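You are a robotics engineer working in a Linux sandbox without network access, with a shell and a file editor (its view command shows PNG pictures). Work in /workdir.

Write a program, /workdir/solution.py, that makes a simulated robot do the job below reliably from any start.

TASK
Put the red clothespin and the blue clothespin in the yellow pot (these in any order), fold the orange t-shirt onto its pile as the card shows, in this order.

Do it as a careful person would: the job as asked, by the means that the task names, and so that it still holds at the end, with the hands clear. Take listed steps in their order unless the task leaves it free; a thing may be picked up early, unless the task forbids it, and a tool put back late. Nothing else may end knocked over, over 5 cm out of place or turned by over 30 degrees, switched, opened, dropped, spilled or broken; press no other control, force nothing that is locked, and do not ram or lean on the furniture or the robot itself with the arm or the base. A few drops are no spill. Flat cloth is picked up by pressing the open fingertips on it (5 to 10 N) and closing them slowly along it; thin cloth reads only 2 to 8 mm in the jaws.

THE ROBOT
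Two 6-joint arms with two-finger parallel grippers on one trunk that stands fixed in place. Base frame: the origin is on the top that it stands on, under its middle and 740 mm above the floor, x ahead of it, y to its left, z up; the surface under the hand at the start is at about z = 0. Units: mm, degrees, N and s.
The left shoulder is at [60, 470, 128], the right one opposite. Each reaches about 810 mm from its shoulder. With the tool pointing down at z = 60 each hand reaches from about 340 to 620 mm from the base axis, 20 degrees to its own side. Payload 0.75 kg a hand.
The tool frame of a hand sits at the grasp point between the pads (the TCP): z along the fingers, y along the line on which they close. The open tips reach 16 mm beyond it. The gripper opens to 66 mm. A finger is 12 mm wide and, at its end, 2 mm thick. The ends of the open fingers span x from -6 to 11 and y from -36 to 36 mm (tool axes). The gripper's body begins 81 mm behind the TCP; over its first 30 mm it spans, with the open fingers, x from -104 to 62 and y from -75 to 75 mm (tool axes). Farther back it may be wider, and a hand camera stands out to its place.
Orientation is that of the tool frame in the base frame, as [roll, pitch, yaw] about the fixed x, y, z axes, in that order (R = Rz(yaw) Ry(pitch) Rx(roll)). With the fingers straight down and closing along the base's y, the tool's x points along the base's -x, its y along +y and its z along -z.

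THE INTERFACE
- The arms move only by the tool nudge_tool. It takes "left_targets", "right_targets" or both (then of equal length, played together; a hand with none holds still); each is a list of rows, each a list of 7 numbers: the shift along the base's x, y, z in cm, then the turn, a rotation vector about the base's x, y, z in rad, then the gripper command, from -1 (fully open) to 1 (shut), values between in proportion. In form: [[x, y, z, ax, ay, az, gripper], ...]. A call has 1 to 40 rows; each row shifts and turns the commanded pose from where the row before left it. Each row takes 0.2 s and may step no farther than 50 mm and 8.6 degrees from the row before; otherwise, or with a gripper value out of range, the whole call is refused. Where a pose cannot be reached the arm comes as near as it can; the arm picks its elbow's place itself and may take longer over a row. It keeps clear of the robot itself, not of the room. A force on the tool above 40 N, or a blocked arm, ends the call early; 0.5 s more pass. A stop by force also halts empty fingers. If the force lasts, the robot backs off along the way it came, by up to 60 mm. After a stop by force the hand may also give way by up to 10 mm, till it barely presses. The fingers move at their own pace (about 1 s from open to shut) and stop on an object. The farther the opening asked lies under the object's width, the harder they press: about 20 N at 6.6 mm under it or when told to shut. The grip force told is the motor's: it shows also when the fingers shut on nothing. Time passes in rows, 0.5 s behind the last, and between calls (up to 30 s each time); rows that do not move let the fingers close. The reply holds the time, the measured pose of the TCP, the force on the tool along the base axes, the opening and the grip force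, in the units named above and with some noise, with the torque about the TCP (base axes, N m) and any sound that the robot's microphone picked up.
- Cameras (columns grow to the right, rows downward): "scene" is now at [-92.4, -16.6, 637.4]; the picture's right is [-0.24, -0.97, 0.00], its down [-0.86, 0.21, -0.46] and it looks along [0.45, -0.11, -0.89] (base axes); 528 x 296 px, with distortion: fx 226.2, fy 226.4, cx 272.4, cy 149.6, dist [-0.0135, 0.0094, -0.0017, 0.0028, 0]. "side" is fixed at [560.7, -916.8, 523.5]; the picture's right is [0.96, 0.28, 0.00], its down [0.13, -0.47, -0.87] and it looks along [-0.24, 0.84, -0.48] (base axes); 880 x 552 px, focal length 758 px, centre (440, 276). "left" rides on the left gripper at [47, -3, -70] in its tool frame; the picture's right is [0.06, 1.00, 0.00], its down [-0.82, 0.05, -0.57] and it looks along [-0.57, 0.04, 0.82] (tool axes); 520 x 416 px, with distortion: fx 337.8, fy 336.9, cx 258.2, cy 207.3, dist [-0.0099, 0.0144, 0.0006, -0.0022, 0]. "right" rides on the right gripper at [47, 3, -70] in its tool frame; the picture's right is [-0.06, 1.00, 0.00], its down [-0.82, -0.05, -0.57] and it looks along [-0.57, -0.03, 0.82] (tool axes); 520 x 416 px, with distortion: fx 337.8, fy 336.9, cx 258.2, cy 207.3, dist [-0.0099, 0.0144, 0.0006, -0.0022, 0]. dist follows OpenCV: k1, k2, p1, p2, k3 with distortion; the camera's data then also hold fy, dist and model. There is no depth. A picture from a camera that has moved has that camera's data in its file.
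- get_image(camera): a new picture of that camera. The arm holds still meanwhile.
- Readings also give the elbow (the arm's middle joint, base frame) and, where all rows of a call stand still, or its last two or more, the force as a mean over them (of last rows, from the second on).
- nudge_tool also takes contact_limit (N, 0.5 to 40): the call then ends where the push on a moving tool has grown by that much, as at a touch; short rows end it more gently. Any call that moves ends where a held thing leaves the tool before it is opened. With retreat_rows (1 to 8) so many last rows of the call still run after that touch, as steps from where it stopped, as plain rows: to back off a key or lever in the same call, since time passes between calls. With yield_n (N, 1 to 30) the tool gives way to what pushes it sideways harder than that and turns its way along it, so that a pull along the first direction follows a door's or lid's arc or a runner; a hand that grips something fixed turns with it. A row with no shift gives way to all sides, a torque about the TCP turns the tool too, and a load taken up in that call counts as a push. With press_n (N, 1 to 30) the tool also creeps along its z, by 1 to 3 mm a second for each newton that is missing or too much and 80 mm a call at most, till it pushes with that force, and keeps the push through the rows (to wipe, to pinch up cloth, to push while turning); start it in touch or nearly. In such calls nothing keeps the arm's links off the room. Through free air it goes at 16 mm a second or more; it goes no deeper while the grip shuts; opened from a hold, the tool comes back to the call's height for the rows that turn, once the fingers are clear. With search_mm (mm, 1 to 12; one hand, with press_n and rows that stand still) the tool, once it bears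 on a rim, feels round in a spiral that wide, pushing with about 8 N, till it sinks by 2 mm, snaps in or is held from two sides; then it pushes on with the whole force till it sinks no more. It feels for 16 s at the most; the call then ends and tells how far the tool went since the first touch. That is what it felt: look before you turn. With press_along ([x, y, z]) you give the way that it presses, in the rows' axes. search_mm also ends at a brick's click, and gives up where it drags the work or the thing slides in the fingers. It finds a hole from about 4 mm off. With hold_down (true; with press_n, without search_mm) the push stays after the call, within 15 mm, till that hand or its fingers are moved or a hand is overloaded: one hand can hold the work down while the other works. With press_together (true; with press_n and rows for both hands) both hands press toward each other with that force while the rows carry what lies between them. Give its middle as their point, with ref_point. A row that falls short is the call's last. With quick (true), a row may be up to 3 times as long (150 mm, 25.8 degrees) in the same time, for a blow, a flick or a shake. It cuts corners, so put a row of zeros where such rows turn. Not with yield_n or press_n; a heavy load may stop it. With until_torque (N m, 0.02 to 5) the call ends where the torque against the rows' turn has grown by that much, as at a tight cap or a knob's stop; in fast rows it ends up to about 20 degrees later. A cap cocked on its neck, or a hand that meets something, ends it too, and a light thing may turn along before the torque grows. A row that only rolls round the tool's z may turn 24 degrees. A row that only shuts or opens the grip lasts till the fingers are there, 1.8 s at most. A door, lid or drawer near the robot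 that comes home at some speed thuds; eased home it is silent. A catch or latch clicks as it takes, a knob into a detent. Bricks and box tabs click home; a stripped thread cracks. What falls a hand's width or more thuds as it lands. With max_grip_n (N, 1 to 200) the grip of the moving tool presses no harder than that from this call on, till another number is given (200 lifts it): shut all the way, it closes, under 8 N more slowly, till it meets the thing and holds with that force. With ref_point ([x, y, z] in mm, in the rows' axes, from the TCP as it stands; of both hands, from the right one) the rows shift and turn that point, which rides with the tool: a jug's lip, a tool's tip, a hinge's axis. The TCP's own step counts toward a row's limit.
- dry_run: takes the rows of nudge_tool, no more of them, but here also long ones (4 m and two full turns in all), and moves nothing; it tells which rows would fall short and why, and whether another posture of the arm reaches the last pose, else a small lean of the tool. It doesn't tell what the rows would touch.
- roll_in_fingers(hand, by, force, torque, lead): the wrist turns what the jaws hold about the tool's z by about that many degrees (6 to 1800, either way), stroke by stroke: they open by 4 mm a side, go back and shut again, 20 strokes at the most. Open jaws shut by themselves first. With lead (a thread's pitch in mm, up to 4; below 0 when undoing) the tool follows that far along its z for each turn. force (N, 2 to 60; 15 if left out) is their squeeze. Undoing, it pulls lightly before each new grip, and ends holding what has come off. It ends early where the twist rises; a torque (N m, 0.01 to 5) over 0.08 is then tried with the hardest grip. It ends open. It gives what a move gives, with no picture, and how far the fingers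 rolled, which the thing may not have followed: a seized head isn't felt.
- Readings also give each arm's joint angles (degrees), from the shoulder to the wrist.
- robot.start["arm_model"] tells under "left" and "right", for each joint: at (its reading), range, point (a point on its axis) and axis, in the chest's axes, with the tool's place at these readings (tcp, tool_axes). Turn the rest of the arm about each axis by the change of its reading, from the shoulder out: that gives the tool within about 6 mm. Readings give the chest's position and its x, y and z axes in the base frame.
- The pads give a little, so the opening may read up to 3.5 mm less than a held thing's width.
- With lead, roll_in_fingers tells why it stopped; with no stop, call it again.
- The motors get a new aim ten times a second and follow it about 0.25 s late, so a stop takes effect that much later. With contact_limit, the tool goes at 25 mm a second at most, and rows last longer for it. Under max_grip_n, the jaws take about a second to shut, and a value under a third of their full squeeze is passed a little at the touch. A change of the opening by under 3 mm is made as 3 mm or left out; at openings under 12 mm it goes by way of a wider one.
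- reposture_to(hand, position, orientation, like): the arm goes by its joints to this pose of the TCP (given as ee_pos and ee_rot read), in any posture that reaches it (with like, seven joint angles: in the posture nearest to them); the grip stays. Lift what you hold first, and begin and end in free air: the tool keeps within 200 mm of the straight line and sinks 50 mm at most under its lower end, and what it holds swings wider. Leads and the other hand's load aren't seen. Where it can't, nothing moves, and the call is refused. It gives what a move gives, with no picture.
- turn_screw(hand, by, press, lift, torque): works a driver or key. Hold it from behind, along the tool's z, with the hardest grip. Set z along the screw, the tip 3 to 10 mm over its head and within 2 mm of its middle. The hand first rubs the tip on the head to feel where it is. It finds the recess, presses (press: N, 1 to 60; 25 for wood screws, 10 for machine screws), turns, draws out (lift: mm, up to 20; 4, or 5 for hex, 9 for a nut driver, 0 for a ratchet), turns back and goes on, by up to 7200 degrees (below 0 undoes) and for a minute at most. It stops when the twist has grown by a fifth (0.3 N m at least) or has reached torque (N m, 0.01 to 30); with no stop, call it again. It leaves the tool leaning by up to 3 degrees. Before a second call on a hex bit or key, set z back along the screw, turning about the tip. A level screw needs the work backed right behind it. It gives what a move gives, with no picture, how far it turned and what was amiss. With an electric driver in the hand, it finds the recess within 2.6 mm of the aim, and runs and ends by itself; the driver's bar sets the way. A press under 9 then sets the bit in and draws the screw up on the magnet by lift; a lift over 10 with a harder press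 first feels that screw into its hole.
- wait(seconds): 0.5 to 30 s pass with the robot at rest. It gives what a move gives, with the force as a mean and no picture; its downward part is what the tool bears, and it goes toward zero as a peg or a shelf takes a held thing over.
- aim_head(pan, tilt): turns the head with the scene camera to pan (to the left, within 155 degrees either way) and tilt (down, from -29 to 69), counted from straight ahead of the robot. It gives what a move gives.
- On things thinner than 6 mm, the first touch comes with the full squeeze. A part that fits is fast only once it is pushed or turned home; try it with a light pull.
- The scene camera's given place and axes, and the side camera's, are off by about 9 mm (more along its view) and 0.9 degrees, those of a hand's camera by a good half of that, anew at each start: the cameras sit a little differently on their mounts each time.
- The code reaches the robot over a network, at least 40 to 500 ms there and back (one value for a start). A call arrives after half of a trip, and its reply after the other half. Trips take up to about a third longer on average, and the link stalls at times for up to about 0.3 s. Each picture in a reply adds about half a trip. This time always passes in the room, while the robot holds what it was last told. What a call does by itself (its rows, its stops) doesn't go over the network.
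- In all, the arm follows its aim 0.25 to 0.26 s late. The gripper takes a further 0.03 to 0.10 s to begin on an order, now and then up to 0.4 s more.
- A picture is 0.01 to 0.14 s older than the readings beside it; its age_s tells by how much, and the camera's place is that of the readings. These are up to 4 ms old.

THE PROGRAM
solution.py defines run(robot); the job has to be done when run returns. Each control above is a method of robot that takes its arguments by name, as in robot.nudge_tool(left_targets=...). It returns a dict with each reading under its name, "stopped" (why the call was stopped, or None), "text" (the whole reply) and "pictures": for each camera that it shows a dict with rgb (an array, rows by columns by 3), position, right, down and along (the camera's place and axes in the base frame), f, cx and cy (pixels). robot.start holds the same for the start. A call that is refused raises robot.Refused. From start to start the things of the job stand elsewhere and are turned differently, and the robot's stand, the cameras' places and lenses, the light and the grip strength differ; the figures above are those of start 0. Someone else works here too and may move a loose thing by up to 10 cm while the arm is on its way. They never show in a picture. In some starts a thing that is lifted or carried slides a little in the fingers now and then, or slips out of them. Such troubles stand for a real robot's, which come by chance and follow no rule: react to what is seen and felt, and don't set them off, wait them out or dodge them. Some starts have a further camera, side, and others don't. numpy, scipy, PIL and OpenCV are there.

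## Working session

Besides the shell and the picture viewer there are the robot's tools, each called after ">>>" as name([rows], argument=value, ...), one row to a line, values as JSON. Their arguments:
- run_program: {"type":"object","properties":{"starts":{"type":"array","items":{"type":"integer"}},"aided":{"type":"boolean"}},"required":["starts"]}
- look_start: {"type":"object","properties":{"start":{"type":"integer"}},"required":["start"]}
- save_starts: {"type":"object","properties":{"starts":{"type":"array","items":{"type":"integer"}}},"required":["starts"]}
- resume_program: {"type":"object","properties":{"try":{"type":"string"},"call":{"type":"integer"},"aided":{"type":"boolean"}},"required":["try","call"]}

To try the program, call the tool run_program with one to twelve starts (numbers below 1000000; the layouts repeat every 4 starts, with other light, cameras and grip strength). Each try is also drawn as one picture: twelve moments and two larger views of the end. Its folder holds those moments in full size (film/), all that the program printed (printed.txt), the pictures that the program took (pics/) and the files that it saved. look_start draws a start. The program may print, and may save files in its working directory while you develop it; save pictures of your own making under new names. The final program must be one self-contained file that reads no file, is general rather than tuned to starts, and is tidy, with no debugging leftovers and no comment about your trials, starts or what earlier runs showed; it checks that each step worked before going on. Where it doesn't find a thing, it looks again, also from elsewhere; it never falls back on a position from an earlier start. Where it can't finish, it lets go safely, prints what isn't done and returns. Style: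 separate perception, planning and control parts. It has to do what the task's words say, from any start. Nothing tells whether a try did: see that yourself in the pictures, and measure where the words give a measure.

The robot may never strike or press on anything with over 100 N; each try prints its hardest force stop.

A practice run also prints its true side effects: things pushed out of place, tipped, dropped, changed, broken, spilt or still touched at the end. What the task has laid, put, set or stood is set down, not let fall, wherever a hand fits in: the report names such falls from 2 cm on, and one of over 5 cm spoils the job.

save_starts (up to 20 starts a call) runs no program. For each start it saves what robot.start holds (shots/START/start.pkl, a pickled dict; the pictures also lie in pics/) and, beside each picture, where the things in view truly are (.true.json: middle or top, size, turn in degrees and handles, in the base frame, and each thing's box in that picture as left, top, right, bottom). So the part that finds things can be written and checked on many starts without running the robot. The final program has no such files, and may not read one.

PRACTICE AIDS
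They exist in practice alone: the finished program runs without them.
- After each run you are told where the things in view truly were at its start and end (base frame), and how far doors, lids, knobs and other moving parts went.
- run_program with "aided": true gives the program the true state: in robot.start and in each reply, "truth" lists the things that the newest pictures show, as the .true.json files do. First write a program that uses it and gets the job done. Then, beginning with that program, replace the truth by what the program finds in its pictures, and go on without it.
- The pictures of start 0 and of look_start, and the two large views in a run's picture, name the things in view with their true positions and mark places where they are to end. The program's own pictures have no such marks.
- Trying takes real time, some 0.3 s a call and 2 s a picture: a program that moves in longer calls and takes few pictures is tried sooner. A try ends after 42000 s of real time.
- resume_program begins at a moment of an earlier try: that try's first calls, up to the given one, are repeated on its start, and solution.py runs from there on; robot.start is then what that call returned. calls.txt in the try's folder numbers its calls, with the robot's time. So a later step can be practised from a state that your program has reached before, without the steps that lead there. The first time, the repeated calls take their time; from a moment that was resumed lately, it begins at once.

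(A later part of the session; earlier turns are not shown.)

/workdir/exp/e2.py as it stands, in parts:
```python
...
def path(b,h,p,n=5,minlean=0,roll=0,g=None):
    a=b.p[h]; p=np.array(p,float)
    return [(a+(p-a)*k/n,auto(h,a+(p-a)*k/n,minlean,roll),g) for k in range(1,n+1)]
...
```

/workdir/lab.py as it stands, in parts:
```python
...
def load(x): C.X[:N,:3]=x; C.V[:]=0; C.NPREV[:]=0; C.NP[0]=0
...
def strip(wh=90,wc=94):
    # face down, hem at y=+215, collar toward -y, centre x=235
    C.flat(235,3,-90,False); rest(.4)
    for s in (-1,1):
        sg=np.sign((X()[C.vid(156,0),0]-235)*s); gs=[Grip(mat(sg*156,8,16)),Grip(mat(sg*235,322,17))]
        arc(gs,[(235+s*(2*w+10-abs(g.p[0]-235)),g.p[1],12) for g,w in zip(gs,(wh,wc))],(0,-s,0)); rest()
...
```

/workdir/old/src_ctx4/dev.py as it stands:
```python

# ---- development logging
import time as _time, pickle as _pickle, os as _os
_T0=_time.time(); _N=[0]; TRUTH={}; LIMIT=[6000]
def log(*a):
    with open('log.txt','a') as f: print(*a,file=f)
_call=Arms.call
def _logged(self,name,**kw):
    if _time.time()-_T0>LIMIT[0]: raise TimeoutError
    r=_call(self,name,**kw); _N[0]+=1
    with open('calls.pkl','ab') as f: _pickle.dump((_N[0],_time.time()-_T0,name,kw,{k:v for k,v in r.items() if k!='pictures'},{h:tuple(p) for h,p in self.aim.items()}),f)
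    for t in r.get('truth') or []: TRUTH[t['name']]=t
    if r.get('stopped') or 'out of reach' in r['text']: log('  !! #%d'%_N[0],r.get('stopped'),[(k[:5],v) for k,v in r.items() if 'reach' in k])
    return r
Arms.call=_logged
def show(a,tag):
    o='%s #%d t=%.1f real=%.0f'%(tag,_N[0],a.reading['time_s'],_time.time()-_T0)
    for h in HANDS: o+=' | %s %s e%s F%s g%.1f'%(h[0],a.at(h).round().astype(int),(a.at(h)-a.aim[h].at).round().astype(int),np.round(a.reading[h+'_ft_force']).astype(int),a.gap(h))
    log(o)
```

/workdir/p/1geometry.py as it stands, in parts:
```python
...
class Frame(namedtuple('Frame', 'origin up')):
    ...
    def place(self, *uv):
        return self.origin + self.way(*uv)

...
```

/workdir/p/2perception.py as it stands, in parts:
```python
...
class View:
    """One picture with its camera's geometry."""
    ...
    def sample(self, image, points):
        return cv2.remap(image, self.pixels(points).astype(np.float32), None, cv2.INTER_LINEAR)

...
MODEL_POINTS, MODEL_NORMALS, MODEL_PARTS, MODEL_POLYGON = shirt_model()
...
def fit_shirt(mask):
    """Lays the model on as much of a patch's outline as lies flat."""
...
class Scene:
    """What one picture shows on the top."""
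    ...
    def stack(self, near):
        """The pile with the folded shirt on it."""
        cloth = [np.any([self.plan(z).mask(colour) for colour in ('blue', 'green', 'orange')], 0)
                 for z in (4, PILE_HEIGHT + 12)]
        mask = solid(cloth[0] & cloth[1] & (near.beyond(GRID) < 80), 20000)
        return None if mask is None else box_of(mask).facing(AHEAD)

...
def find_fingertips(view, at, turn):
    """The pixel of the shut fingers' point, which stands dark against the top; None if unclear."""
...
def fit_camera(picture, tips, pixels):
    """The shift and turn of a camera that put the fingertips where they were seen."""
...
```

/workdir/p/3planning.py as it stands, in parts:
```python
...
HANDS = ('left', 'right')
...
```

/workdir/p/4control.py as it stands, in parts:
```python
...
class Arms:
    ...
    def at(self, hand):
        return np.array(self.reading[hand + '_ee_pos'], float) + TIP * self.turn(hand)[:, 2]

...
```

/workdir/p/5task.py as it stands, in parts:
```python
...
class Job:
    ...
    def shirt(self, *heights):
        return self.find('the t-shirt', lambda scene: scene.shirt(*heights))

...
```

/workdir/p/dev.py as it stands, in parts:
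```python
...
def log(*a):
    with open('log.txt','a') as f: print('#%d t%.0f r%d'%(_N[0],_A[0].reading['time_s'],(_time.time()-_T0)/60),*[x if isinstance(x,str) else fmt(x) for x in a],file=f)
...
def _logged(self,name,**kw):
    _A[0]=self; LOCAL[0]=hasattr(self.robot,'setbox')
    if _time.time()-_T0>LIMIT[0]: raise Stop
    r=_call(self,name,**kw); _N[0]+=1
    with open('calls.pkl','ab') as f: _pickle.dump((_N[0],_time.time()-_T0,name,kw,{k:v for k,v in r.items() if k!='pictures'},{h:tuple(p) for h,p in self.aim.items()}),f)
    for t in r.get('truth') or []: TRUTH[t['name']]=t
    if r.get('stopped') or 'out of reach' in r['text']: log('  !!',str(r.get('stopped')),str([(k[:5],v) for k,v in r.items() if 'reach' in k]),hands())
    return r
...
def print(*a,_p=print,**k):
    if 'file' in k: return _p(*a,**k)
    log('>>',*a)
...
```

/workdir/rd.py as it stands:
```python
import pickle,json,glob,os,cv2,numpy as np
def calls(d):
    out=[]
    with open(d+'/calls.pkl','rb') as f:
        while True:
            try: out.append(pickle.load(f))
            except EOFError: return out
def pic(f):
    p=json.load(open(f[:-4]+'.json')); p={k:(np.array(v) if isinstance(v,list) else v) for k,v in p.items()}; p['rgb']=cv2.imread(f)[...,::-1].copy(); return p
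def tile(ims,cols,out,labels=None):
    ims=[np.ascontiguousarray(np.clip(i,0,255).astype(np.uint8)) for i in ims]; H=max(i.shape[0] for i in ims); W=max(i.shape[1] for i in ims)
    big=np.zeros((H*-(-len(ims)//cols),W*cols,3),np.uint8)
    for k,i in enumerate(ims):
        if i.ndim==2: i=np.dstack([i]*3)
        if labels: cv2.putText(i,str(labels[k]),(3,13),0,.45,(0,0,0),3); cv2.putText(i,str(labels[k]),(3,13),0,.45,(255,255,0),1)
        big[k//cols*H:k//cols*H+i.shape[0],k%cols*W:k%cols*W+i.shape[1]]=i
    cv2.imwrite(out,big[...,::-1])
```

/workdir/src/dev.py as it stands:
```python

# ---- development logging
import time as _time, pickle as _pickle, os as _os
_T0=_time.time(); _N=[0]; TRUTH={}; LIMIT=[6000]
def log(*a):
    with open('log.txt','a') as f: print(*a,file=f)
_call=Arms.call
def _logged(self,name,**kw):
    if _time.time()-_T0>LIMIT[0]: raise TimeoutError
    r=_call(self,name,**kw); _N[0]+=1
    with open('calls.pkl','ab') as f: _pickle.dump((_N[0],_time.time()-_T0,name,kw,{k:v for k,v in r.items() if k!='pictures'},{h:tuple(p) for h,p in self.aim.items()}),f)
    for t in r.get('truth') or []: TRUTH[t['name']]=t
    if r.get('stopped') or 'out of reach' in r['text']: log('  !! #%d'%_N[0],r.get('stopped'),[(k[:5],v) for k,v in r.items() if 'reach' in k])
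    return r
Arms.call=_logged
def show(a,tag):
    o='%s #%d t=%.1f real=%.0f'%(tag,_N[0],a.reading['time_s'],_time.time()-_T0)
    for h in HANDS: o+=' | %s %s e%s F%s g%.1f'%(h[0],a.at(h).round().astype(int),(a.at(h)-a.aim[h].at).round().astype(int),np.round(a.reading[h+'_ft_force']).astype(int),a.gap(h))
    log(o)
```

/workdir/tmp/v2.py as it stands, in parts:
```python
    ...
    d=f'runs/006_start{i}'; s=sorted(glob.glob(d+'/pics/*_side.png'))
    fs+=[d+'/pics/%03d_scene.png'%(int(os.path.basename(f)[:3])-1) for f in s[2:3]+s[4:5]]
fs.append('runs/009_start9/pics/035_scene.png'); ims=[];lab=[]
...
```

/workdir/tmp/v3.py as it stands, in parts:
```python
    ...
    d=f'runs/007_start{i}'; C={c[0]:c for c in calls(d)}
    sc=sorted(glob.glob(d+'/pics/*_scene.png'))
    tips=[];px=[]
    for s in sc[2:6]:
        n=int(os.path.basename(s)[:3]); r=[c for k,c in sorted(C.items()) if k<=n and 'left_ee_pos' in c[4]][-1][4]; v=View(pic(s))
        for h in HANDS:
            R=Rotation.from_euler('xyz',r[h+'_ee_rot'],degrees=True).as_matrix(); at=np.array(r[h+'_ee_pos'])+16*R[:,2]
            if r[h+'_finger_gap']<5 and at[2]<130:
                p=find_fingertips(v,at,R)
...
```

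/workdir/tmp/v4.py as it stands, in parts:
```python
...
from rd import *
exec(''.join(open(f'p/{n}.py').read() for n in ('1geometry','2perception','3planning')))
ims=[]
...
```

>>> run_program(starts=[12,13,14,15,16,17,18,19,20,21,22,23], aided=true)

```text
start 12: the program ran to its end; ended at 446 s after 214 calls; force stops 0; side effects: child tee is still touched; picture: runs/021_start12/film.png
truly, at the start (base frame, mm): red clothespin middle [393.0, -392.0, 9.0], turned 75.0 degrees; yellow pot top [259.0, -334.0, 4.0], turned 101.0 degrees; blue clothespin middle [389.0, -339.0, 9.0], turned 91.0 degrees; orange t-shirt middle [283.0, -14.0, 33.0], its own corners (two of the hem, then the upper outer ends) [[362.0, -7.0, 1.0], [290.0, -19.0, 1.0], [232.0, 85.0, 1.0], [337.0, -90.0, 1.0]], the middle of its top edge [197.0, 9.0, 5.0], 20% lying open; pot middle [259.0, -334.0, 20.0], turned 101.0 degrees; folding card middle [-160.0, 5.0, 133.0], turned 91.0 degrees
truly, at the end (base frame, mm): red clothespin middle [393.0, -392.0, 9.0], turned 75.0 degrees; yellow pot top [259.0, -334.0, 4.0], turned 101.0 degrees; blue clothespin middle [389.0, -339.0, 9.0], turned 91.0 degrees; orange t-shirt middle [382.0, -86.0, 262.0], its own corners (two of the hem, then the upper outer ends) [[379.0, -198.0, 266.0], [365.0, -63.0, 520.0], [431.0, -32.0, 208.0], [375.0, -2.0, 36.0]], the middle of its top edge [395.0, -192.0, 124.0], 13% lying open; pot middle [259.0, -334.0, 20.0], turned 101.0 degrees

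start 13: the program ran to its end; ended at 282 s after 143 calls; force stops 0; side effects: child tee is still touched; picture: runs/021_start13/film.png
truly, at the start (base frame, mm): red clothespin middle [408.0, -382.0, 9.0], turned 75.0 degrees; yellow pot top [251.0, -377.0, 4.0], turned 71.0 degrees; blue clothespin middle [385.0, -325.0, 9.0], turned 90.0 degrees; orange t-shirt middle [284.0, -12.0, 34.0], its own corners (two of the hem, then the upper outer ends) [[278.0, -53.0, 1.0], [258.0, -3.0, 2.0], [277.0, 103.0, 1.0], [343.0, -50.0, 1.0]], the middle of its top edge [276.0, 24.0, 44.0], 18% lying open; folded green t-shirt middle [318.0, 414.0, 31.0], turned 73.0 degrees; folded blue t-shirt middle [308.0, 412.0, 10.0], turned 70.0 degrees; pot middle [251.0, -377.0, 20.0], turned 71.0 degrees
truly, at the end (base frame, mm): red clothespin middle [408.0, -382.0, 9.0], turned 75.0 degrees; yellow pot top [251.0, -377.0, 4.0], turned 71.0 degrees; blue clothespin middle [385.0, -325.0, 9.0], turned 90.0 degrees; orange t-shirt middle [224.0, -26.0, 4.0], its own corners (two of the hem, then the upper outer ends) [[87.0, 193.0, 24.0], [360.0, 200.0, 2.0], [461.0, -141.0, 5.0], [115.0, -156.0, 6.0]], the middle of its top edge [216.0, -220.0, 2.0], 87% lying open; folding card middle [-159.0, -24.0, 133.0], turned 90.0 degrees; pot middle [251.0, -377.0, 20.0], turned 71.0 degrees; folded blue t-shirt middle [308.0, 412.0, 10.0], turned 70.0 degrees; folded green t-shirt middle [318.0, 414.0, 31.0], turned 73.0 degrees

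start 14: the program ran to its end; ended at 274 s after 131 calls; force stops 0; side effects: child tee is still touched; picture: runs/021_start14/film.png
truly, at the start (base frame, mm): red clothespin middle [405.0, -373.0, 9.0], turned 99.0 degrees; yellow pot top [251.0, -357.0, 4.0], turned 81.0 degrees; blue clothespin middle [386.0, -312.0, 9.0], turned 82.0 degrees; orange t-shirt middle [287.0, 14.0, 33.0], its own corners (two of the hem, then the upper outer ends) [[208.0, 7.0, 1.0], [280.0, 19.0, 1.0], [338.0, -85.0, 1.0], [233.0, 90.0, 1.0]], the middle of its top edge [373.0, -9.0, 5.0], 20% lying open; folded green t-shirt middle [369.0, 414.0, 31.0], turned 82.0 degrees; folded blue t-shirt middle [359.0, 417.0, 10.0], turned 79.0 degrees; pot middle [251.0, -357.0, 20.0], turned 81.0 degrees
truly, at the end (base frame, mm): red clothespin middle [405.0, -373.0, 9.0], turned 99.0 degrees; yellow pot top [251.0, -357.0, 4.0], turned 81.0 degrees; blue clothespin middle [386.0, -312.0, 9.0], turned 82.0 degrees; orange t-shirt middle [575.0, 22.0, 195.0], its own corners (two of the hem, then the upper outer ends) [[585.0, -224.0, 296.0], [592.0, -40.0, 103.0], [596.0, 234.0, 278.0], [603.0, -59.0, 3.0]], the middle of its top edge [559.0, 169.0, 127.0], 18% lying open; folded green t-shirt middle [369.0, 414.0, 31.0], turned 82.0 degrees; folded blue t-shirt middle [359.0, 417.0, 10.0], turned 79.0 degrees
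truly, parts that move: green mailer left inner wall turns from 90 (shut) to 0 (open) degrees: 0 at the start, 0 to 0 on the way, 0 at the end; green mailer left front ear turns from 90 (shut) to 0 (open) degrees: -0 at the start, -0 to -0 on the way, -0 at the end; green mailer left wall top turns from 90 (shut) to 0 (open) degrees: 0 at the start, 0 to 0 on the way, 0 at the end; green mailer left outer wall turns from 90 (shut) to 0 (open) degrees: -0 at the start, -0 to -0 on the way, -0 at the end; green mailer front wall turns from 90 (shut) to 0 (open) degrees: 0 at the start, 0 to 0 on the way, 0 at the end; green mailer right outer wall turns from 90 (shut) to 0 (open) degrees: -0 at the start, -0 to -0 on the way, -0 at the end; green mailer right wall top turns from 90 (shut) to 0 (open) degrees: 0 at the start, 0 to 0 on the way, 0 at the end; green mailer right inner wall turns from 90 (shut) to 0 (open) degrees: 0 at the start, 0 to 0 on the way, 0 at the end

start 15: the program ran to its end; ended at 284 s after 148 calls; force stops 0; side effects: child tee is still touched; picture: runs/021_start15/film.png
truly, at the start (base frame, mm): red clothespin middle [345.0, -358.0, 9.0], turned 103.0 degrees; yellow pot top [180.0, -294.0, 4.0], turned 83.0 degrees; blue clothespin middle [332.0, -272.0, 9.0], turned 76.0 degrees; orange t-shirt middle [236.0, 62.0, 34.0], its own corners (two of the hem, then the upper outer ends) [[242.0, 103.0, 1.0], [262.0, 53.0, 2.0], [243.0, -53.0, 1.0], [177.0, 99.0, 1.0]], the middle of its top edge [244.0, 26.0, 44.0], 18% lying open; pot middle [180.0, -294.0, 20.0], turned 83.0 degrees; trim tray middle [165.0, -70.0, -183.0], turned 90.0 degrees
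truly, at the end (base frame, mm): red clothespin middle [345.0, -358.0, 9.0], turned 103.0 degrees; yellow pot top [180.0, -294.0, 4.0], turned 83.0 degrees; blue clothespin middle [332.0, -272.0, 9.0], turned 76.0 degrees; orange t-shirt middle [203.0, 83.0, 59.0], its own corners (two of the hem, then the upper outer ends) [[156.0, 202.0, 273.0], [186.0, 219.0, 4.0], [298.0, -17.0, 1.0], [246.0, 91.0, 12.0]], the middle of its top edge [291.0, 68.0, 6.0], 24% lying open; trim tray middle [165.0, -70.0, -183.0], turned 90.0 degrees; pot middle [180.0, -294.0, 20.0], turned 83.0 degrees; cartridge tray middle [165.0, -350.0, -183.0], turned 90.0 degrees; detergent parts tray middle [165.0, 210.0, -183.0], turned 90.0 degrees; folded green t-shirt middle [334.0, 453.0, 31.0], turned 93.0 degrees; folded blue t-shirt middle [324.0, 448.0, 10.0], turned 90.0 degrees; folding card middle [-196.0, 42.0, 133.0], turned 97.0 degrees; green mailer left inner wall middle [155.0, 58.0, -373.0], turned to 0.0 degrees (shut 90.0, open 0.0); green mailer left front ear middle [237.0, 131.0, -373.0], turned to -0.0 degrees (shut 90.0, open 0.0)
truly, parts that move: green mailer left front ear turns from 90 (shut) to 0 (open) degrees: -0 at the start, -0 to -0 on the way, -0 at the end; green mailer left inner wall turns from 90 (shut) to 0 (open) degrees: 0 at the start, 0 to 0 on the way, 0 at the end; green mailer left wall top turns from 90 (shut) to 0 (open) degrees: 0 at the start, 0 to 0 on the way, 0 at the end; green mailer left outer wall turns from 90 (shut) to 0 (open) degrees: -0 at the start, -0 to -0 on the way, -0 at the end; green mailer front wall turns from 90 (shut) to 0 (open) degrees: 0 at the start, 0 to 0 on the way, 0 at the end; green mailer right outer wall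 turns from 90 (shut) to 0 (open) degrees: -0 at the start, -0 to -0 on the way, -0 at the end; green mailer right front ear turns from 90 (shut) to 0 (open) degrees: -0 at the start, -0 to -0 on the way, -0 at the end; green mailer right wall top turns from 90 (shut) to 0 (open) degrees: 0 at the start, 0 to 0 on the way, 0 at the end

start 16: the program ran to its end; ended at 269 s after 135 calls; force stops 0; side effects: child tee is still touched; picture: runs/021_start16/film.png
truly, at the start (base frame, mm): red clothespin middle [393.0, -392.0, 9.0], turned 75.0 degrees; yellow pot top [259.0, -334.0, 4.0], turned 101.0 degrees; blue clothespin middle [389.0, -339.0, 9.0], turned 91.0 degrees; orange t-shirt middle [283.0, -14.0, 33.0], its own corners (two of the hem, then the upper outer ends) [[362.0, -7.0, 1.0], [290.0, -19.0, 1.0], [232.0, 85.0, 1.0], [337.0, -90.0, 1.0]], the middle of its top edge [197.0, 9.0, 5.0], 20% lying open; pot middle [259.0, -334.0, 20.0], turned 101.0 degrees; folded green t-shirt middle [298.0, 400.0, 31.0], turned 88.0 degrees; folded blue t-shirt middle [288.0, 399.0, 10.0], turned 85.0 degrees; folding card middle [-160.0, 5.0, 133.0], turned 91.0 degrees
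truly, at the end (base frame, mm): red clothespin middle [393.0, -392.0, 9.0], turned 75.0 degrees; yellow pot top [259.0, -334.0, 4.0], turned 101.0 degrees; blue clothespin middle [389.0, -339.0, 9.0], turned 91.0 degrees; orange t-shirt middle [259.0, -21.0, 4.0], its own corners (two of the hem, then the upper outer ends) [[94.0, 190.0, 4.0], [372.0, 204.0, 7.0], [489.0, -126.0, 3.0], [124.0, -168.0, 13.0]], the middle of its top edge [272.0, -218.0, 2.0], 93% lying open; folded blue t-shirt middle [288.0, 399.0, 10.0], turned 85.0 degrees; folded green t-shirt middle [298.0, 400.0, 31.0], turned 88.0 degrees; pot middle [259.0, -334.0, 20.0], turned 101.0 degrees

start 17: the program ran to its end; ended at 254 s after 122 calls; force stops 0; side effects: child tee is still touched; picture: runs/021_start17/film.png
truly, at the start (base frame, mm): red clothespin middle [408.0, -382.0, 9.0], turned 75.0 degrees; yellow pot top [251.0, -377.0, 4.0], turned 71.0 degrees; blue clothespin middle [385.0, -325.0, 9.0], turned 90.0 degrees; orange t-shirt middle [284.0, -12.0, 34.0], its own corners (two of the hem, then the upper outer ends) [[278.0, -53.0, 1.0], [258.0, -3.0, 2.0], [277.0, 103.0, 1.0], [343.0, -49.0, 1.0]], the middle of its top edge [276.0, 24.0, 44.0], 18% lying open; pot middle [251.0, -377.0, 20.0], turned 71.0 degrees; folding card middle [-159.0, -24.0, 133.0], turned 90.0 degrees; folded green t-shirt middle [318.0, 414.0, 31.0], turned 73.0 degrees
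truly, at the end (base frame, mm): red clothespin middle [408.0, -382.0, 9.0], turned 75.0 degrees; yellow pot top [251.0, -377.0, 4.0], turned 71.0 degrees; blue clothespin middle [385.0, -325.0, 9.0], turned 90.0 degrees; orange t-shirt middle [232.0, -30.0, 4.0], its own corners (two of the hem, then the upper outer ends) [[94.0, 194.0, 23.0], [374.0, 198.0, 10.0], [475.0, -132.0, 7.0], [95.0, -162.0, 11.0]], the middle of its top edge [232.0, -226.0, 2.0], 92% lying open; folding card middle [-159.0, -24.0, 133.0], turned 90.0 degrees; pot middle [251.0, -377.0, 20.0], turned 71.0 degrees; folded blue t-shirt middle [308.0, 412.0, 10.0], turned 70.0 degrees; folded green t-shirt middle [318.0, 414.0, 31.0], turned 73.0 degrees; arm tray middle [-75.0, -400.0, -183.0], turned 90.0 degrees; green mailer middle [205.0, 190.0, -373.0], turned 90.0 degrees; green mailer left outer wall middle [205.0, 72.0, -373.0], turned to -0.0 degrees (shut 90.0, open 0.0); green mailer right outer wall middle [205.0, 308.0, -373.0], turned to -0.0 degrees (shut 90.0, open 0.0); green mailer left wall top middle [205.0, 40.0, -373.0], turned to 0.0 degrees (shut 90.0, open 0.0); green mailer front wall middle [288.0, 190.0, -373.0], turned to 0.0 degrees (shut 90.0, open 0.0); green mailer right wall top middle [205.0, 340.0, -373.0], turned to 0.0 degrees (shut 90.0, open 0.0); green mailer left inner wall middle [205.0, 8.0, -373.0], turned to 0.0 degrees (shut 90.0, open 0.0)
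truly, parts that move: green mailer left inner wall turns from 90 (shut) to 0 (open) degrees: 0 at the start, 0 to 0 on the way, 0 at the end; green mailer left front ear turns from 90 (shut) to 0 (open) degrees: -0 at the start, -0 to -0 on the way, -0 at the end; green mailer left wall top turns from 90 (shut) to 0 (open) degrees: 0 at the start, 0 to 0 on the way, 0 at the end; green mailer left outer wall turns from 90 (shut) to 0 (open) degrees: -0 at the start, -0 to -0 on the way, -0 at the end; green mailer right outer wall turns from 90 (shut) to 0 (open) degrees: -0 at the start, -0 to -0 on the way, -0 at the end; green mailer right wall top turns from 90 (shut) to 0 (open) degrees: 0 at the start, 0 to 0 on the way, 0 at the end; green mailer front wall turns from 90 (shut) to 0 (open) degrees: 0 at the start, 0 to 0 on the way, 0 at the end; green mailer right front ear turns from 90 (shut) to 0 (open) degrees: -0 at the start, -0 to -0 on the way, -0 at the end

start 18: the program ran to its end; ended at 279 s after 151 calls; force stops 0; side effects: child tee is still touched; picture: runs/021_start18/film.png
truly, at the start (base frame, mm): red clothespin middle [405.0, -373.0, 9.0], turned 99.0 degrees; yellow pot top [251.0, -357.0, 4.0], turned 81.0 degrees; blue clothespin middle [386.0, -312.0, 9.0], turned 82.0 degrees; orange t-shirt middle [287.0, 14.0, 33.0], its own corners (two of the hem, then the upper outer ends) [[208.0, 7.0, 1.0], [280.0, 19.0, 1.0], [338.0, -85.0, 1.0], [233.0, 90.0, 1.0]], the middle of its top edge [373.0, -9.0, 5.0], 20% lying open; folded green t-shirt middle [369.0, 414.0, 31.0], turned 82.0 degrees; folded blue t-shirt middle [359.0, 417.0, 10.0], turned 79.0 degrees; pot middle [251.0, -357.0, 20.0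], turned 81.0 degrees
truly, at the end (base frame, mm): red clothespin middle [405.0, -373.0, 9.0], turned 99.0 degrees; yellow pot top [251.0, -357.0, 4.0], turned 81.0 degrees; blue clothespin middle [386.0, -312.0, 9.0], turned 82.0 degrees; orange t-shirt middle [576.0, -21.0, 189.0], its own corners (two of the hem, then the upper outer ends) [[595.0, 157.0, 225.0], [589.0, 131.0, 199.0], [548.0, -4.0, -20.0], [603.0, -195.0, 248.0]], the middle of its top edge [534.0, -180.0, 151.0], 25% lying open; folded green t-shirt middle [369.0, 414.0, 31.0], turned 82.0 degrees; folded blue t-shirt middle [359.0, 417.0, 10.0], turned 79.0 degrees

start 19: the program ran to its end; ended at 264 s after 134 calls; force stops 0; side effects: none; picture: runs/021_start19/film.png
truly, at the start (base frame, mm): red clothespin middle [345.0, -358.0, 9.0], turned 103.0 degrees; yellow pot top [180.0, -294.0, 4.0], turned 83.0 degrees; blue clothespin middle [332.0, -272.0, 9.0], turned 76.0 degrees; orange t-shirt middle [236.0, 62.0, 34.0], its own corners (two of the hem, then the upper outer ends) [[242.0, 103.0, 1.0], [262.0, 53.0, 2.0], [243.0, -53.0, 1.0], [177.0, 99.0, 1.0]], the middle of its top edge [244.0, 26.0, 44.0], 18% lying open; folded green t-shirt middle [334.0, 453.0, 31.0], turned 93.0 degrees; folded blue t-shirt middle [324.0, 448.0, 10.0], turned 90.0 degrees; pot middle [180.0, -294.0, 20.0], turned 83.0 degrees
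truly, at the end (base frame, mm): red clothespin middle [345.0, -358.0, 9.0], turned 103.0 degrees; yellow pot top [180.0, -294.0, 4.0], turned 83.0 degrees; blue clothespin middle [332.0, -272.0, 9.0], turned 76.0 degrees; orange t-shirt middle [234.0, 33.0, 6.0], its own corners (two of the hem, then the upper outer ends) [[261.0, 102.0, 13.0], [133.0, 171.0, 2.0], [459.0, 132.0, 10.0], [130.0, -198.0, 11.0]], the middle of its top edge [343.0, -98.0, 2.0], 67% lying open; pot middle [180.0, -294.0, 20.0], turned 83.0 degrees; folded blue t-shirt middle [324.0, 448.0, 10.0], turned 90.0 degrees; folded green t-shirt middle [334.0, 453.0, 31.0], turned 93.0 degrees; detergent parts tray middle [165.0, 210.0, -183.0], turned 90.0 degrees; trim tray middle [165.0, -70.0, -183.0], turned 90.0 degrees; cartridge tray middle [165.0, -350.0, -183.0], turned 90.0 degrees; softener parts tray middle [165.0, 490.0, -182.0], turned 90.0 degrees; folding card middle [-196.0, 42.0, 133.0], turned 97.0 degrees
truly, parts that move: green mailer left front ear turns from 90 (shut) to 0 (open) degrees: -0 at the start, -0 to -0 on the way, -0 at the end; green mailer left inner wall turns from 90 (shut) to 0 (open) degrees: 0 at the start, 0 to 0 on the way, 0 at the end; green mailer left wall top turns from 90 (shut) to 0 (open) degrees: 0 at the start, 0 to 0 on the way, 0 at the end; green mailer left outer wall turns from 90 (shut) to 0 (open) degrees: -0 at the start, -0 to -0 on the way, -0 at the end; green mailer front wall turns from 90 (shut) to 0 (open) degrees: 0 at the start, 0 to 0 on the way, 0 at the end; green mailer right outer wall turns from 90 (shut) to 0 (open) degrees: -0 at the start, -0 to -0 on the way, -0 at the end; green mailer right front ear turns from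 90 (shut) to 0 (open) degrees: -0 at the start, -0 to -0 on the way, -0 at the end; green mailer right wall top turns from 90 (shut) to 0 (open) degrees: 0 at the start, 0 to 0 on the way, 0 at the end

start 20: the program ran to its end; ended at 265 s after 131 calls; force stops 0; side effects: child tee is still touched; picture: runs/021_start20/film.png
truly, at the start (base frame, mm): red clothespin middle [393.0, -392.0, 9.0], turned 75.0 degrees; yellow pot top [259.0, -334.0, 4.0], turned 101.0 degrees; blue clothespin middle [389.0, -339.0, 9.0], turned 91.0 degrees; orange t-shirt middle [283.0, -14.0, 33.0], its own corners (two of the hem, then the upper outer ends) [[362.0, -7.0, 1.0], [290.0, -19.0, 1.0], [232.0, 85.0, 1.0], [337.0, -90.0, 1.0]], the middle of its top edge [197.0, 9.0, 5.0], 20% lying open; pot middle [259.0, -334.0, 20.0], turned 101.0 degrees; folding card middle [-160.0, 5.0, 133.0], turned 91.0 degrees
truly, at the end (base frame, mm): red clothespin middle [393.0, -392.0, 9.0], turned 75.0 degrees; yellow pot top [259.0, -334.0, 4.0], turned 101.0 degrees; blue clothespin middle [389.0, -339.0, 9.0], turned 91.0 degrees; orange t-shirt middle [238.0, -36.0, 4.0], its own corners (two of the hem, then the upper outer ends) [[85.0, 199.0, 8.0], [388.0, 190.0, 2.0], [478.0, -144.0, 3.0], [111.0, -172.0, 7.0]], the middle of its top edge [234.0, -235.0, 2.0], 93% lying open; pot middle [259.0, -334.0, 20.0], turned 101.0 degrees; folding card middle [-160.0, 5.0, 133.0], turned 91.0 degrees; folded blue t-shirt middle [288.0, 399.0, 10.0], turned 85.0 degrees; folded green t-shirt middle [298.0, 400.0, 31.0], turned 88.0 degrees

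start 21: the program ran to its end; ended at 251 s after 113 calls; force stops 1, the hardest at 40 N; side effects: child tee is still touched; picture: runs/021_start21/film.png
truly, at the start (base frame, mm): red clothespin middle [408.0, -382.0, 9.0], turned 75.0 degrees; yellow pot top [251.0, -377.0, 4.0], turned 71.0 degrees; blue clothespin middle [385.0, -325.0, 9.0], turned 90.0 degrees; orange t-shirt middle [284.0, -12.0, 34.0], its own corners (two of the hem, then the upper outer ends) [[278.0, -53.0, 1.0], [258.0, -3.0, 2.0], [277.0, 103.0, 1.0], [343.0, -49.0, 1.0]], the middle of its top edge [276.0, 24.0, 44.0], 18% lying open; folded green t-shirt middle [318.0, 414.0, 31.0], turned 73.0 degrees; folded blue t-shirt middle [308.0, 412.0, 10.0], turned 70.0 degrees; pot middle [251.0, -377.0, 20.0], turned 71.0 degrees
truly, at the end (base frame, mm): red clothespin middle [408.0, -382.0, 9.0], turned 75.0 degrees; yellow pot top [251.0, -377.0, 4.0], turned 71.0 degrees; blue clothespin middle [385.0, -325.0, 9.0], turned 90.0 degrees; orange t-shirt middle [610.0, -29.0, 235.0], its own corners (two of the hem, then the upper outer ends) [[640.0, 196.0, 93.0], [578.0, 183.0, 385.0], [606.0, -177.0, 397.0], [637.0, -122.0, -2.0]], the middle of its top edge [595.0, -213.0, 227.0], 19% lying open
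truly, parts that move: green mailer front wall turns from 90 (shut) to 0 (open) degrees: 0 at the start, 0 to 0 on the way, 0 at the end

start 22: the program ran to its end; ended at 273 s after 129 calls; force stops 0; side effects: child tee is still touched; picture: runs/021_start22/film.png
truly, at the start (base frame, mm): red clothespin middle [405.0, -373.0, 9.0], turned 99.0 degrees; yellow pot top [251.0, -357.0, 4.0], turned 81.0 degrees; blue clothespin middle [386.0, -312.0, 9.0], turned 82.0 degrees; orange t-shirt middle [287.0, 14.0, 33.0], its own corners (two of the hem, then the upper outer ends) [[208.0, 7.0, 1.0], [280.0, 19.0, 1.0], [338.0, -85.0, 1.0], [233.0, 90.0, 1.0]], the middle of its top edge [373.0, -9.0, 5.0], 20% lying open; pot middle [251.0, -357.0, 20.0], turned 81.0 degrees
truly, at the end (base frame, mm): red clothespin middle [405.0, -373.0, 9.0], turned 99.0 degrees; yellow pot top [251.0, -357.0, 4.0], turned 81.0 degrees; blue clothespin middle [386.0, -312.0, 9.0], turned 82.0 degrees; orange t-shirt middle [384.0, -74.0, 321.0], its own corners (two of the hem, then the upper outer ends) [[391.0, -61.0, 512.0], [389.0, -7.0, 286.0], [402.0, -135.0, 71.0], [370.0, -49.0, 511.0]], the middle of its top edge [314.0, -115.0, 289.0], 11% lying open; pot middle [251.0, -357.0, 20.0], turned 81.0 degrees

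start 23: the program ran to its end; ended at 270 s after 144 calls; force stops 0; side effects: child tee is still touched; picture: runs/021_start23/film.png
truly, at the start (base frame, mm): red clothespin middle [345.0, -358.0, 9.0], turned 103.0 degrees; yellow pot top [180.0, -294.0, 4.0], turned 83.0 degrees; blue clothespin middle [332.0, -272.0, 9.0], turned 76.0 degrees; orange t-shirt middle [236.0, 61.0, 34.0], its own corners (two of the hem, then the upper outer ends) [[242.0, 103.0, 1.0], [262.0, 53.0, 2.0], [243.0, -53.0, 1.0], [177.0, 99.0, 1.0]], the middle of its top edge [244.0, 26.0, 44.0], 18% lying open; pot middle [180.0, -294.0, 20.0], turned 83.0 degrees
truly, at the end (base frame, mm): red clothespin middle [345.0, -358.0, 9.0], turned 103.0 degrees; yellow pot top [180.0, -294.0, 4.0], turned 83.0 degrees; blue clothespin middle [332.0, -272.0, 9.0], turned 76.0 degrees; orange t-shirt middle [526.0, 17.0, 250.0], its own corners (two of the hem, then the upper outer ends) [[532.0, 153.0, 161.0], [546.0, 242.0, 320.0], [493.0, 47.0, 88.0], [545.0, -151.0, 191.0]], the middle of its top edge [510.0, -140.0, 238.0], 21% lying open; folded green t-shirt middle [334.0, 453.0, 31.0], turned 93.0 degrees; folded blue t-shirt middle [324.0, 448.0, 10.0], turned 90.0 degrees
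```

```bash
cd /workdir; cut -c1-230 runs/021_start13/log.txt
```

```text
#16 t20 r0 camera [-9,1,19] 7 res 1.2
#19 t20 r0 fit 261 o[173,-326] up86 ar-cu-sl- mask30612 T[[278,-53],[258,-3],[277,103],[343,-50],[276,24]] open 0.18 top 113
#23 t29 r5 hang 256 r [368,72,527] e[-2,7,-13] L84 g6.8 T[[379,76],[408,117],[349,162],[452,116],[347,115]] open 0.09 top 566
#25 t33 r9 pinch {l:G([261,-25] y-38 g50)}
#28 t41 r15 pinched True l [260,-26,5] e[0,0,0] L0 g1.9 | r [163,-197,54] e[-2,-7,-6] L1 g6.8
#29 t42 r16 let go l [265,-19,105] e[5,7,-30] L2 g1.9 | r [165,-194,60] e[0,-4,0] L0 g6.8
#33 t49 r19 hang 510 l [374,-70,519] e[4,-5,-21] L83 g1.9 T[[365,-77],[310,-72],[367,-65],[405,-157],[422,-79]] open 0.12 top 529
#35 t52 r20 pinch {r:G([390,-94] y46 g50)}
#39 t60 r24 pinched True l [168,189,266] e[3,-1,-9] L0 g1.9 | r [386,-88,2] e[0,0,0] L0 g2.3
#41 t68 r28 let go l [138,230,10] e[3,2,-6] L0 g1.9 | r [140,-234,13] e[5,-6,-3] L1 g2.3
#44 t72 r29 fit 352 o[27,170] up-56 cu+ne-ne+sh+sl+ mask80308 T[[146,239],[356,52],[209,-235],[392,36],[247,-183]] open 0.54 top 31
#45 t77 r29 pinch {r:G([280,-40] y62 g44)}
#49 t83 r30 pinched True r [281,-39,4] e[0,0,0] L0 g2.3
#52 t87 r32 hang 484 r [368,71,521] e[-2,6,-19] L83 g2.3 T[[408,95],[381,40],[389,10],[314,78],[412,6]] open 0.13 top 539
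#54 t90 r33 pinch {l:G([264,13] y-12 g50)}
#58 t102 r40 pinched True l [262,8,5] e[0,0,0] L0 g3.4 | r [165,-190,241] e[0,0,-8] L1 g2.3
#59 t104 r41 let go l [261,14,109] e[-1,5,-26] L2 g3.4 | r [164,-190,241] e[-1,0,-8] L1 g2.3
#63 t110 r43 hang 450 l [373,-67,521] e[3,-2,-19] L83 g3.4 T[[314,-65],[389,-39],[385,-159],[365,-73],[412,-58]] open 0.12 top 541
#65 t113 r44 pinch {r:G([372,-109] y31 g50)}
#69 t121 r49 pinched True l [167,193,207] e[2,3,-8] L1 g3.4 | r [373,-106,2] e[0,0,0] L0 g2.7
#71 t129 r52 let go l [137,232,11] e[2,4,-5] L0 g3.4 | r [135,-230,10] e[0,-1,-6] L0 g2.7
#74 t133 r53 fit 491 o[436,3] up177 ar-cu-he-he+si- mask110244 T[[433,162],[422,-161],[137,-227],[142,239],[216,10]] open 0.74 top 27
#74 t133 r53 pinch {l:G([426,146] y-2 g44)}
#78 t141 r56 pinched True l [425,143,4] e[0,0,0] L0 g3.0
#81 t145 r58 hang 520 l [375,-69,520] e[5,-4,-20] L83 g3.0 T[[368,-77],[395,-58],[293,-120],[412,-62],[314,-93]] open 0.12 top 539
#83 t148 r59 pinch {r:G([308,-85] y13 g50)}
#87 t156 r62 pinched True l [167,189,276] e[2,-1,-9] L1 g3.0 | r [308,-82,1] e[0,0,0] L0 g2.3
#89 t164 r66 let go l [137,229,10] e[2,1,-6] L0 g3.0 | r [134,-232,11] e[-1,-3,-5] L1 g2.3
#92 t168 r67 fit 807 o[31,152] up-40 ar+cu-cu+ne-ne+sh-sh+si+sl+ mask108920 T[[127,228],[273,-6],[117,-242],[424,121],[339,-120]] open 0.73 top 26
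#92 t168 r67 pinch {l:G([144,239] y-148 g50) r:G([415,62] y82 g44)}
#96 t177 r70 pinched True l [145,237,5] e[0,0,0] L0 g3.8 | r [413,71,2] e[0,0,0] L21 g2.3
#98 t186 r74 let go l [94,185,12] e[0,3,-4] L1 g3.4 | r [73,-156,17] e[5,-4,1] L0 g2.3
#101 t192 r76 fit 657 o[182,210] up-86 ar+cu+he+ne-ne+sh-sh+ mask119836 T[[112,201],[287,226],[434,-96],[116,-144],[196,-196]] open 0.79 top 29
#101 t192 r76 flat False ((-116 123) (-115 144) (-131 154) (-149 246))
#102 t196 r76 pinch {r:G([280,-40] y62 g44)}
#112 t213 r79 pinched True r [281,-36,1] e[0,0,0] L1 g3.0
#115 t217 r80 hang 356 r [369,72,518] e[-1,7,-22] L83 g3.0 T[[322,107],[421,44],[414,64],[372,76],[328,27]] open 0.12 top 544
#117 t221 r82 pinch {l:G([292,21] y-34 g50)}
#121 t229 r85 pinched True l [290,17,7] e[0,0,0] L1 g2.7 | r [164,-193,109] e[-1,-3,-12] L1 g3.0
#122 t230 r86 let go l [288,21,111] e[-2,5,-26] L2 g2.7 | r [164,-193,109] e[-1,-3,-12] L1 g3.0
#126 t237 r88 hang 518 l [374,-69,519] e[4,-4,-21] L83 g2.7 T[[362,-70],[318,-57],[441,-79],[308,-86],[409,-122]] open 0.13 top 535
#128 t240 r90 pinch {r:G([428,-18] y66 g50)}
#132 t248 r93 pinched True l [170,191,274] e[5,1,-9] L1 g2.7 | r [429,-13,3] e[0,0,0] L3 g2.7
#134 t256 r97 let go l [139,232,10] e[4,4,-6] L0 g2.7 | r [135,-232,14] e[0,-3,-2] L1 g2.7
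#137 t260 r98 fit 799 o[23,137] up-39 ar+cu+ne-ne+sh-sh+si+sl-sl+ mask90364 T[[147,238],[333,26],[128,-239],[422,114],[335,-135]] open 0.61 top 38
#137 t260 r98 pinch {l:G([151,235] y-2 g50) r:G([408,53] y83 g44)}
#141 t273 r102 pinched True l [152,232,6] e[0,0,0] L0 g3.0 | r [410,61,2] e[0,0,0] L18 g1.9
#143 t282 r105 let go l [95,185,10] e[1,3,-6] L1 g3.0 | r [70,-154,11] e[2,-2,-5] L0 g1.9
#143 t282 r105 TIME
```

```bash
cd /workdir; sed -i "s/LOCAL\[0\]=hasattr(self.robot,'setbox')/LOCAL[0]='setbox' in vars(type(self.robot))/" p/dev.py
cat > lg.py <<'E'
import sys,re,glob
run=sys.argv[1]
for d in sorted(glob.glob(f'runs/{run}_start*'),key=lambda s:int(s.split('start')[1])):
    if sys.argv[2:] and d.split('start')[1] not in sys.argv[2:]: continue
    o=[]
    for l in open(d+'/log.txt'):
        w=l.split(); n=w[0][1:]; t=' '.join(w[3:])
        if t.startswith('camera'): o.append('cam'+w[-3]+'/'+w[-1])
        elif t.startswith('fit'): o.append('\n   #%s %s F%s/%s op%s'%(n,w[1],w[4],w[6],re.search(r'open (\S+)',t)[1] if 'open' in t else ''))
        elif t.startswith('hang'):
            m=re.search(r'T(\S+)',t); o.append('H'+w[5]+w[4])
        elif t.startswith('pinch {'): o.append('P'+''.join(re.findall(r'([lr]):G',t)))
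        elif t.startswith('pinched False'): o.append('MISS')
        elif t.startswith(('flat','print')): o.append(w[3]+w[4][0])
        elif t.startswith(('>>','!!')): o.append('['+t[:70]+']')
        elif t.startswith('TIME'): o.append('TIME'+w[1])
        elif t.startswith(('the ','misfit','on pile')): o.append('\n      #'+n+' '+t.split(' T[')[0])
    print(d.split('_')[1],' '.join(o))
E
./py lg.py 021
```

```text
start12 cam7/1.3 
   #19 t21 F243/up15 op0.20 Hr174 Pl Hl474 Pr 
   #44 t80 F356/up-140 op0.39 Pr Hr292 Pl Hl474 Pr 
   #81 t161 F783/up-43 op0.68 Plr 
   #90 t185 F716/up-80 op0.76 flatF Plr 
   #99 t207 F787/up-83 op0.86 flatF Plr 
   #108 t233 F877/up-84 op0.85 flatT printF Plr 
      #117 the near side ((-88 138) (-83 134) (-81 170) (-74 229) (-67 202) (-57 152)) Plr 
      #129 the far side ((-72 87) (-61 98) (-53 106) (-42 103) (-32 101) (-21 97)) [>> trouble: the far side did not fold in] 
   #132 t274 F261/up132 op0.41 Hr480 [>> trouble: what was held slipped out] 
   #140 t290 F310/up147 op0.33 Hr486 Pl Hl450 Pr 
   #166 t342 F749/up-39 op0.67 Plr 
   #175 t366 F915/up-87 op0.90 flatF Pl Hl518 Pr 
   #196 t408 F416/up-114 op0.63 Pr Hr464 Pl TIMEt446
start13 cam7/1.2 
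   #19 t20 F261/up86 op0.18 Hr256 Pl Hl510 Pr 
   #44 t72 F352/up-56 op0.54 Pr Hr484 Pl Hl450 Pr 
   #74 t133 F491/up177 op0.74 Pl Hl520 Pr 
   #92 t168 F807/up-40 op0.73 Plr 
   #101 t192 F657/up-86 op0.79 flatF Pr Hr356 Pl Hl518 Pr 
   #137 t260 F799/up-39 op0.61 Plr TIMEt282
start14 cam6/0.7 
   #19 t24 F251/up108 op0.20 Hr314 Pl Hl516 Pr 
   #45 t85 F130/up-1 op0.42 Pr MISS [>> trouble: the fingers found no cloth] 
   #60 t117 F286/up2 op0.42 Pr Hr432 Pl Hl522 Pr 
   #98 t203 F539/up37 op0.62 Pr Hr318 Pl Hl488 Pr [>> trouble: what was held slipped out] TIMEt273
start15 cam6/0.7 
   #19 t21 F228/up67 op0.18 Hr390 Pl Hl442 Pr 
   #45 t79 F334/up-57 op0.53 Pr Hr352 Pl Hl520 Pr 
   #81 t149 F484/up-116 op0.62 Pl Hl522 Pr 
   #98 t183 F350/up-127 op0.45 Pr Hr474 Pl Hl486 Pr 
   #127 t240 F619/up-48 op0.63 Plr 
   #136 t262 F836/up-89 op0.92 flatF Pl Hl518 Pr TIMEt284
start16 cam8/1.2 
   #19 t18 F269/up15 op0.20 Hr196 Pl Hl520 Pr 
   #44 t72 F182/up-38 op0.57 Pr Hr468 Pl Hl518 Pr 
   #74 t133 F320/up89 op0.59 Pr Hr454 Pl Hl522 Pr 
   #104 t191 F480/up-50 op0.60 Plr 
   #113 t216 F927/up-86 op0.91 flatF Plr 
   #122 t241 F637/up-86 op0.94 flatF Plr 
   #131 t262 F687/up-86 op0.94 flatF Plr TIMEt269
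start17 cam5/0.9 
   #19 t20 F263/up88 op0.18 Hr260 Pl Hl462 Pr 
   #44 t79 F419/up-101 op0.44 Pr Hr448 Pl Hl520 Pr 
   #80 t155 F832/up41 op0.72 Pr Hr506 Pl 
   #98 t190 F567/up-52 op0.60 Plr 
   #107 t212 F581/up-82 op0.80 flatF Plr 
   #116 t233 F1003/up-86 op0.91 flatT printT Plr TIMEt254
start18 cam7/0.3 
   #19 t18 F246/up106 op0.20 Hr314 Pl Hl450 Pr 
   #48 t80 F261/up1 op0.43 Pr Hr300 Pl Hl484 Pr 
   #78 t140 F313/up42 op0.54 Pr Hr508 Pl Hl522 Pr 
   #108 t197 F723/up39 op0.64 Pr Hr488 Pl 
   #126 t232 F646/up-51 op0.63 Pr Hr440 Pl Hl512 Pr TIMEt278
start19 cam6/1.8 
   #19 t18 F230/up67 op0.18 Hr380 Pl Hl520 Pr 
   #43 t75 F311/up49 op0.28 Hr354 Pl Hl518 Pr 
   #69 t129 F539/up41 op0.50 Pr Hr514 Pl 
   #87 t163 F582/up-48 op0.59 Plr 
   #96 t189 F679/up-79 op0.83 flatF Pr Hr346 Pl Hl522 Pr TIMEt264
start20 cam7/3.1 
   #19 t20 F262/up15 op0.20 Hr190 Pl Hl520 Pr 
   #45 t80 F218/up-126 op0.60 Pr Hr260 Pl Hl518 Pr 
   #75 t141 F734/up-39 op0.67 Pr Hr332 Pl Hl522 Pr 
   #112 t215 F619/up-120 op0.64 Plr 
   #121 t238 F788/up-84 op0.93 flatF Plr TIMEt265
start21 cam6/1.1 
   #19 t22 F272/up-78 op0.18 Hr256 Pl [!! stopped in row 14 (left hand): the force on the tool passed its lim] [>> trouble: stopped in row 14 (left hand): the force] 
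   #32 t54 F212/up35 op0.19 Hr262 Pl [!! None [('left ', 'row 1 (row 1: the arm would meet the other arm; sh] [>> trouble: a pose was out of reach] 
   #46 t86 F233/up2 op0.18 Hl352 Pl Hl506 Pr 
   #72 t143 F609/up42 op0.62 Pr Hr518 Pl 
   #90 t182 F691/up-42 op0.59 Plr 
   #99 t211 F622/up-91 op0.93 flatF Plr 
   #108 t238 F633/up-88 op0.94 flatF Plr TIMEt251
start22 cam7/0.5 
   #19 t24 F246/up107 op0.20 Hr326 Pl Hl520 Pr 
   #44 t86 F184/up4 op0.46 Pr Hr326 Pl Hl456 Pr 
   #74 t154 F318/up-80 op0.46 Pr Hr446 Pl Hl524 Pr 
   #104 t219 F399/up117 op0.46 Pr Hr480 Pl TIMEt273
start23 cam8/3.0 
   #19 t19 F229/up66 op0.18 Hr410 Pl Hl496 Pr 
   #44 t74 F839/up-44 op0.73 Pr Hr364 Pl Hl484 Pr 
   #81 t150 F428/up-117 op0.58 Pr Hr292 Pl Hl518 Pr 
   #111 t207 F168/up-61 op0.50 Pr Hr436 Pl Hl474 Pr TIMEt270
```

```bash
cd /workdir; cat > dv.py <<'E'
import sys,re; sys.path.insert(0,'/workdir')
from rd import *
exec(''.join(open(f'/workdir/p/{n}.py').read() for n in ('1geometry','2perception','3planning')))
def camera_of(d):
    if os.path.exists(d+'/cam.pkl'): return pickle.load(open(d+'/cam.pkl','rb'))
    C={c[0]:c for c in calls(d)}; n1=int([l for l in open(d+'/log.txt') if ' camera ' in l][0].split()[0][1:])
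    sc=[s for s in sorted(glob.glob(d+'/pics/*_scene.png')) if 0<int(os.path.basename(s)[:3])<=n1]; tips=[];px=[]
    for s in sc[1:]:
        n=int(os.path.basename(s)[:3]); r=[c for k,c in sorted(C.items()) if k<=n and 'left_ee_pos' in c[4]][-1][4]; v=View(pic(s))
        for h in HANDS:
            R=Rotation.from_euler('xyz',r[h+'_ee_rot'],degrees=True).as_matrix(); at=np.array(r[h+'_ee_pos'])+16*R[:,2]
            if r[h+'_finger_gap']<25 and at[2]<130:
                p=find_fingertips(v,at,R)
                if p is not None: tips.append(at); px.append(p)
    cam=fit_camera(pic(sc[0]),np.array(tips),np.array(px)); pickle.dump(cam,open(d+'/cam.pkl','wb')); return cam
def scene(d,n,edge=None): return Scene(View(pic(d+'/pics/%03d_scene.png'%n),*camera_of(d)),edge)
X0,X1,Y0,Y1=540,-10,310,-310
def top(s,z=4,k=2.):
    G=np.stack(np.mgrid[X0:X1:-k,Y0:Y1:-k],-1).astype(float); im=s.view.sample(s.view.rgb,np.insert(G,2,z,-1))
    return np.ascontiguousarray(np.clip(im/s.white*215,0,255).astype(np.uint8))
def px(p,k=2.): return np.round((np.array([X0,Y0])-np.asarray(p)[...,:2])/k)[...,::-1].astype('i4')
def fitlines(d):
    for l in open(d+'/log.txt'):
        w=l.split()
        if w[3]=='fit':
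            m=re.search(r'T(\S+)',l); yield int(w[0][1:]),(np.array(eval(m[1])) if m else None),l
def marks(im,T,k=2.):
    if T is not None:
        for p,t in zip(T,'HHSSN'): cv2.putText(im,t,tuple(map(int,px(p,k)+(-4,4))),0,.4,(0,0,0),1)
E
cat > fits.py <<'E'
from dv import *
run=sys.argv[1]; sel=sys.argv[2]; ims=[];lab=[]; k=float(os.environ.get('K',2.4))
for d in sorted(glob.glob(f'runs/{run}_start*'),key=lambda s:int(s.split('start')[1])):
    st=d.split('start')[1]; L=open(d+'/log.txt').read().split('\n')
    if sys.argv[3:] and st not in sys.argv[3:]: continue
    for i,(n,T,l) in enumerate(fitlines(d)):
        j=L.index(l.strip('\n')); prev=[x for x in L[:j] if ' pinch {' in x]
        kind='0' if not prev else 's' if 'l:G' in prev[-1] and 'r:G' in prev[-1] else 'd'
        if kind not in sel: continue
        s=scene(d,n); m=s.shirt(4); F=fit_shirt(m); im=top(s,4,k)
        cv2.polylines(im,[px(F.frame.place(MODEL_POLYGON),k)],True,(0,0,255)); marks(im,T,k)
        ims.append(im); lab.append('%s#%d %d %s'%(st,n,F.score,''.join(p[:2]+'+-'[q<0] for (p,q),v in sorted(F.seen.items()) if v>.6)))
print(len(ims)); per=int(os.environ.get('PER',24)); cols=int(os.environ.get('COLS',6))
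for i in range(0,len(ims),per): tile(ims[i:i+per],cols,'tmp/a%d.png'%(i//per),lab[i:i+per])
E
./py fits.py 021 d
```

```text
Traceback (most recent call last):
  File "/workdir/fits.py", line 10, in <module>
    s=scene(d,n); m=s.shirt(4); F=fit_shirt(m); im=top(s,4,k)
  File "/workdir/dv.py", line 16, in scene
    def scene(d,n,edge=None): return Scene(View(pic(d+'/pics/%03d_scene.png'%n),*camera_of(d)),edge)
                                                ~~~^^^^^^^^^^^^^^^^^^^^^^^^^^^^
  File "/workdir/rd.py", line 9, in pic
    p=json.load(open(f[:-4]+'.json')); p={k:(np.array(v) if isinstance(v,list) else v) for k,v in p.items()}; p['rgb']=cv2.imread(f)[...,::-1].copy(); return p
                ~~~~^^^^^^^^^^^^^^^^
FileNotFoundError: [Errno 2] No such file or directory: 'runs/021_start12/pics/044_scene.json'
```

View /workdir/tmp/a0.png

```text
The path /workdir/tmp/a0.png does not exist. Please provide a valid path.
```

View /workdir/tmp/a1.png

```text
The path /workdir/tmp/a1.png does not exist. Please provide a valid path.
```

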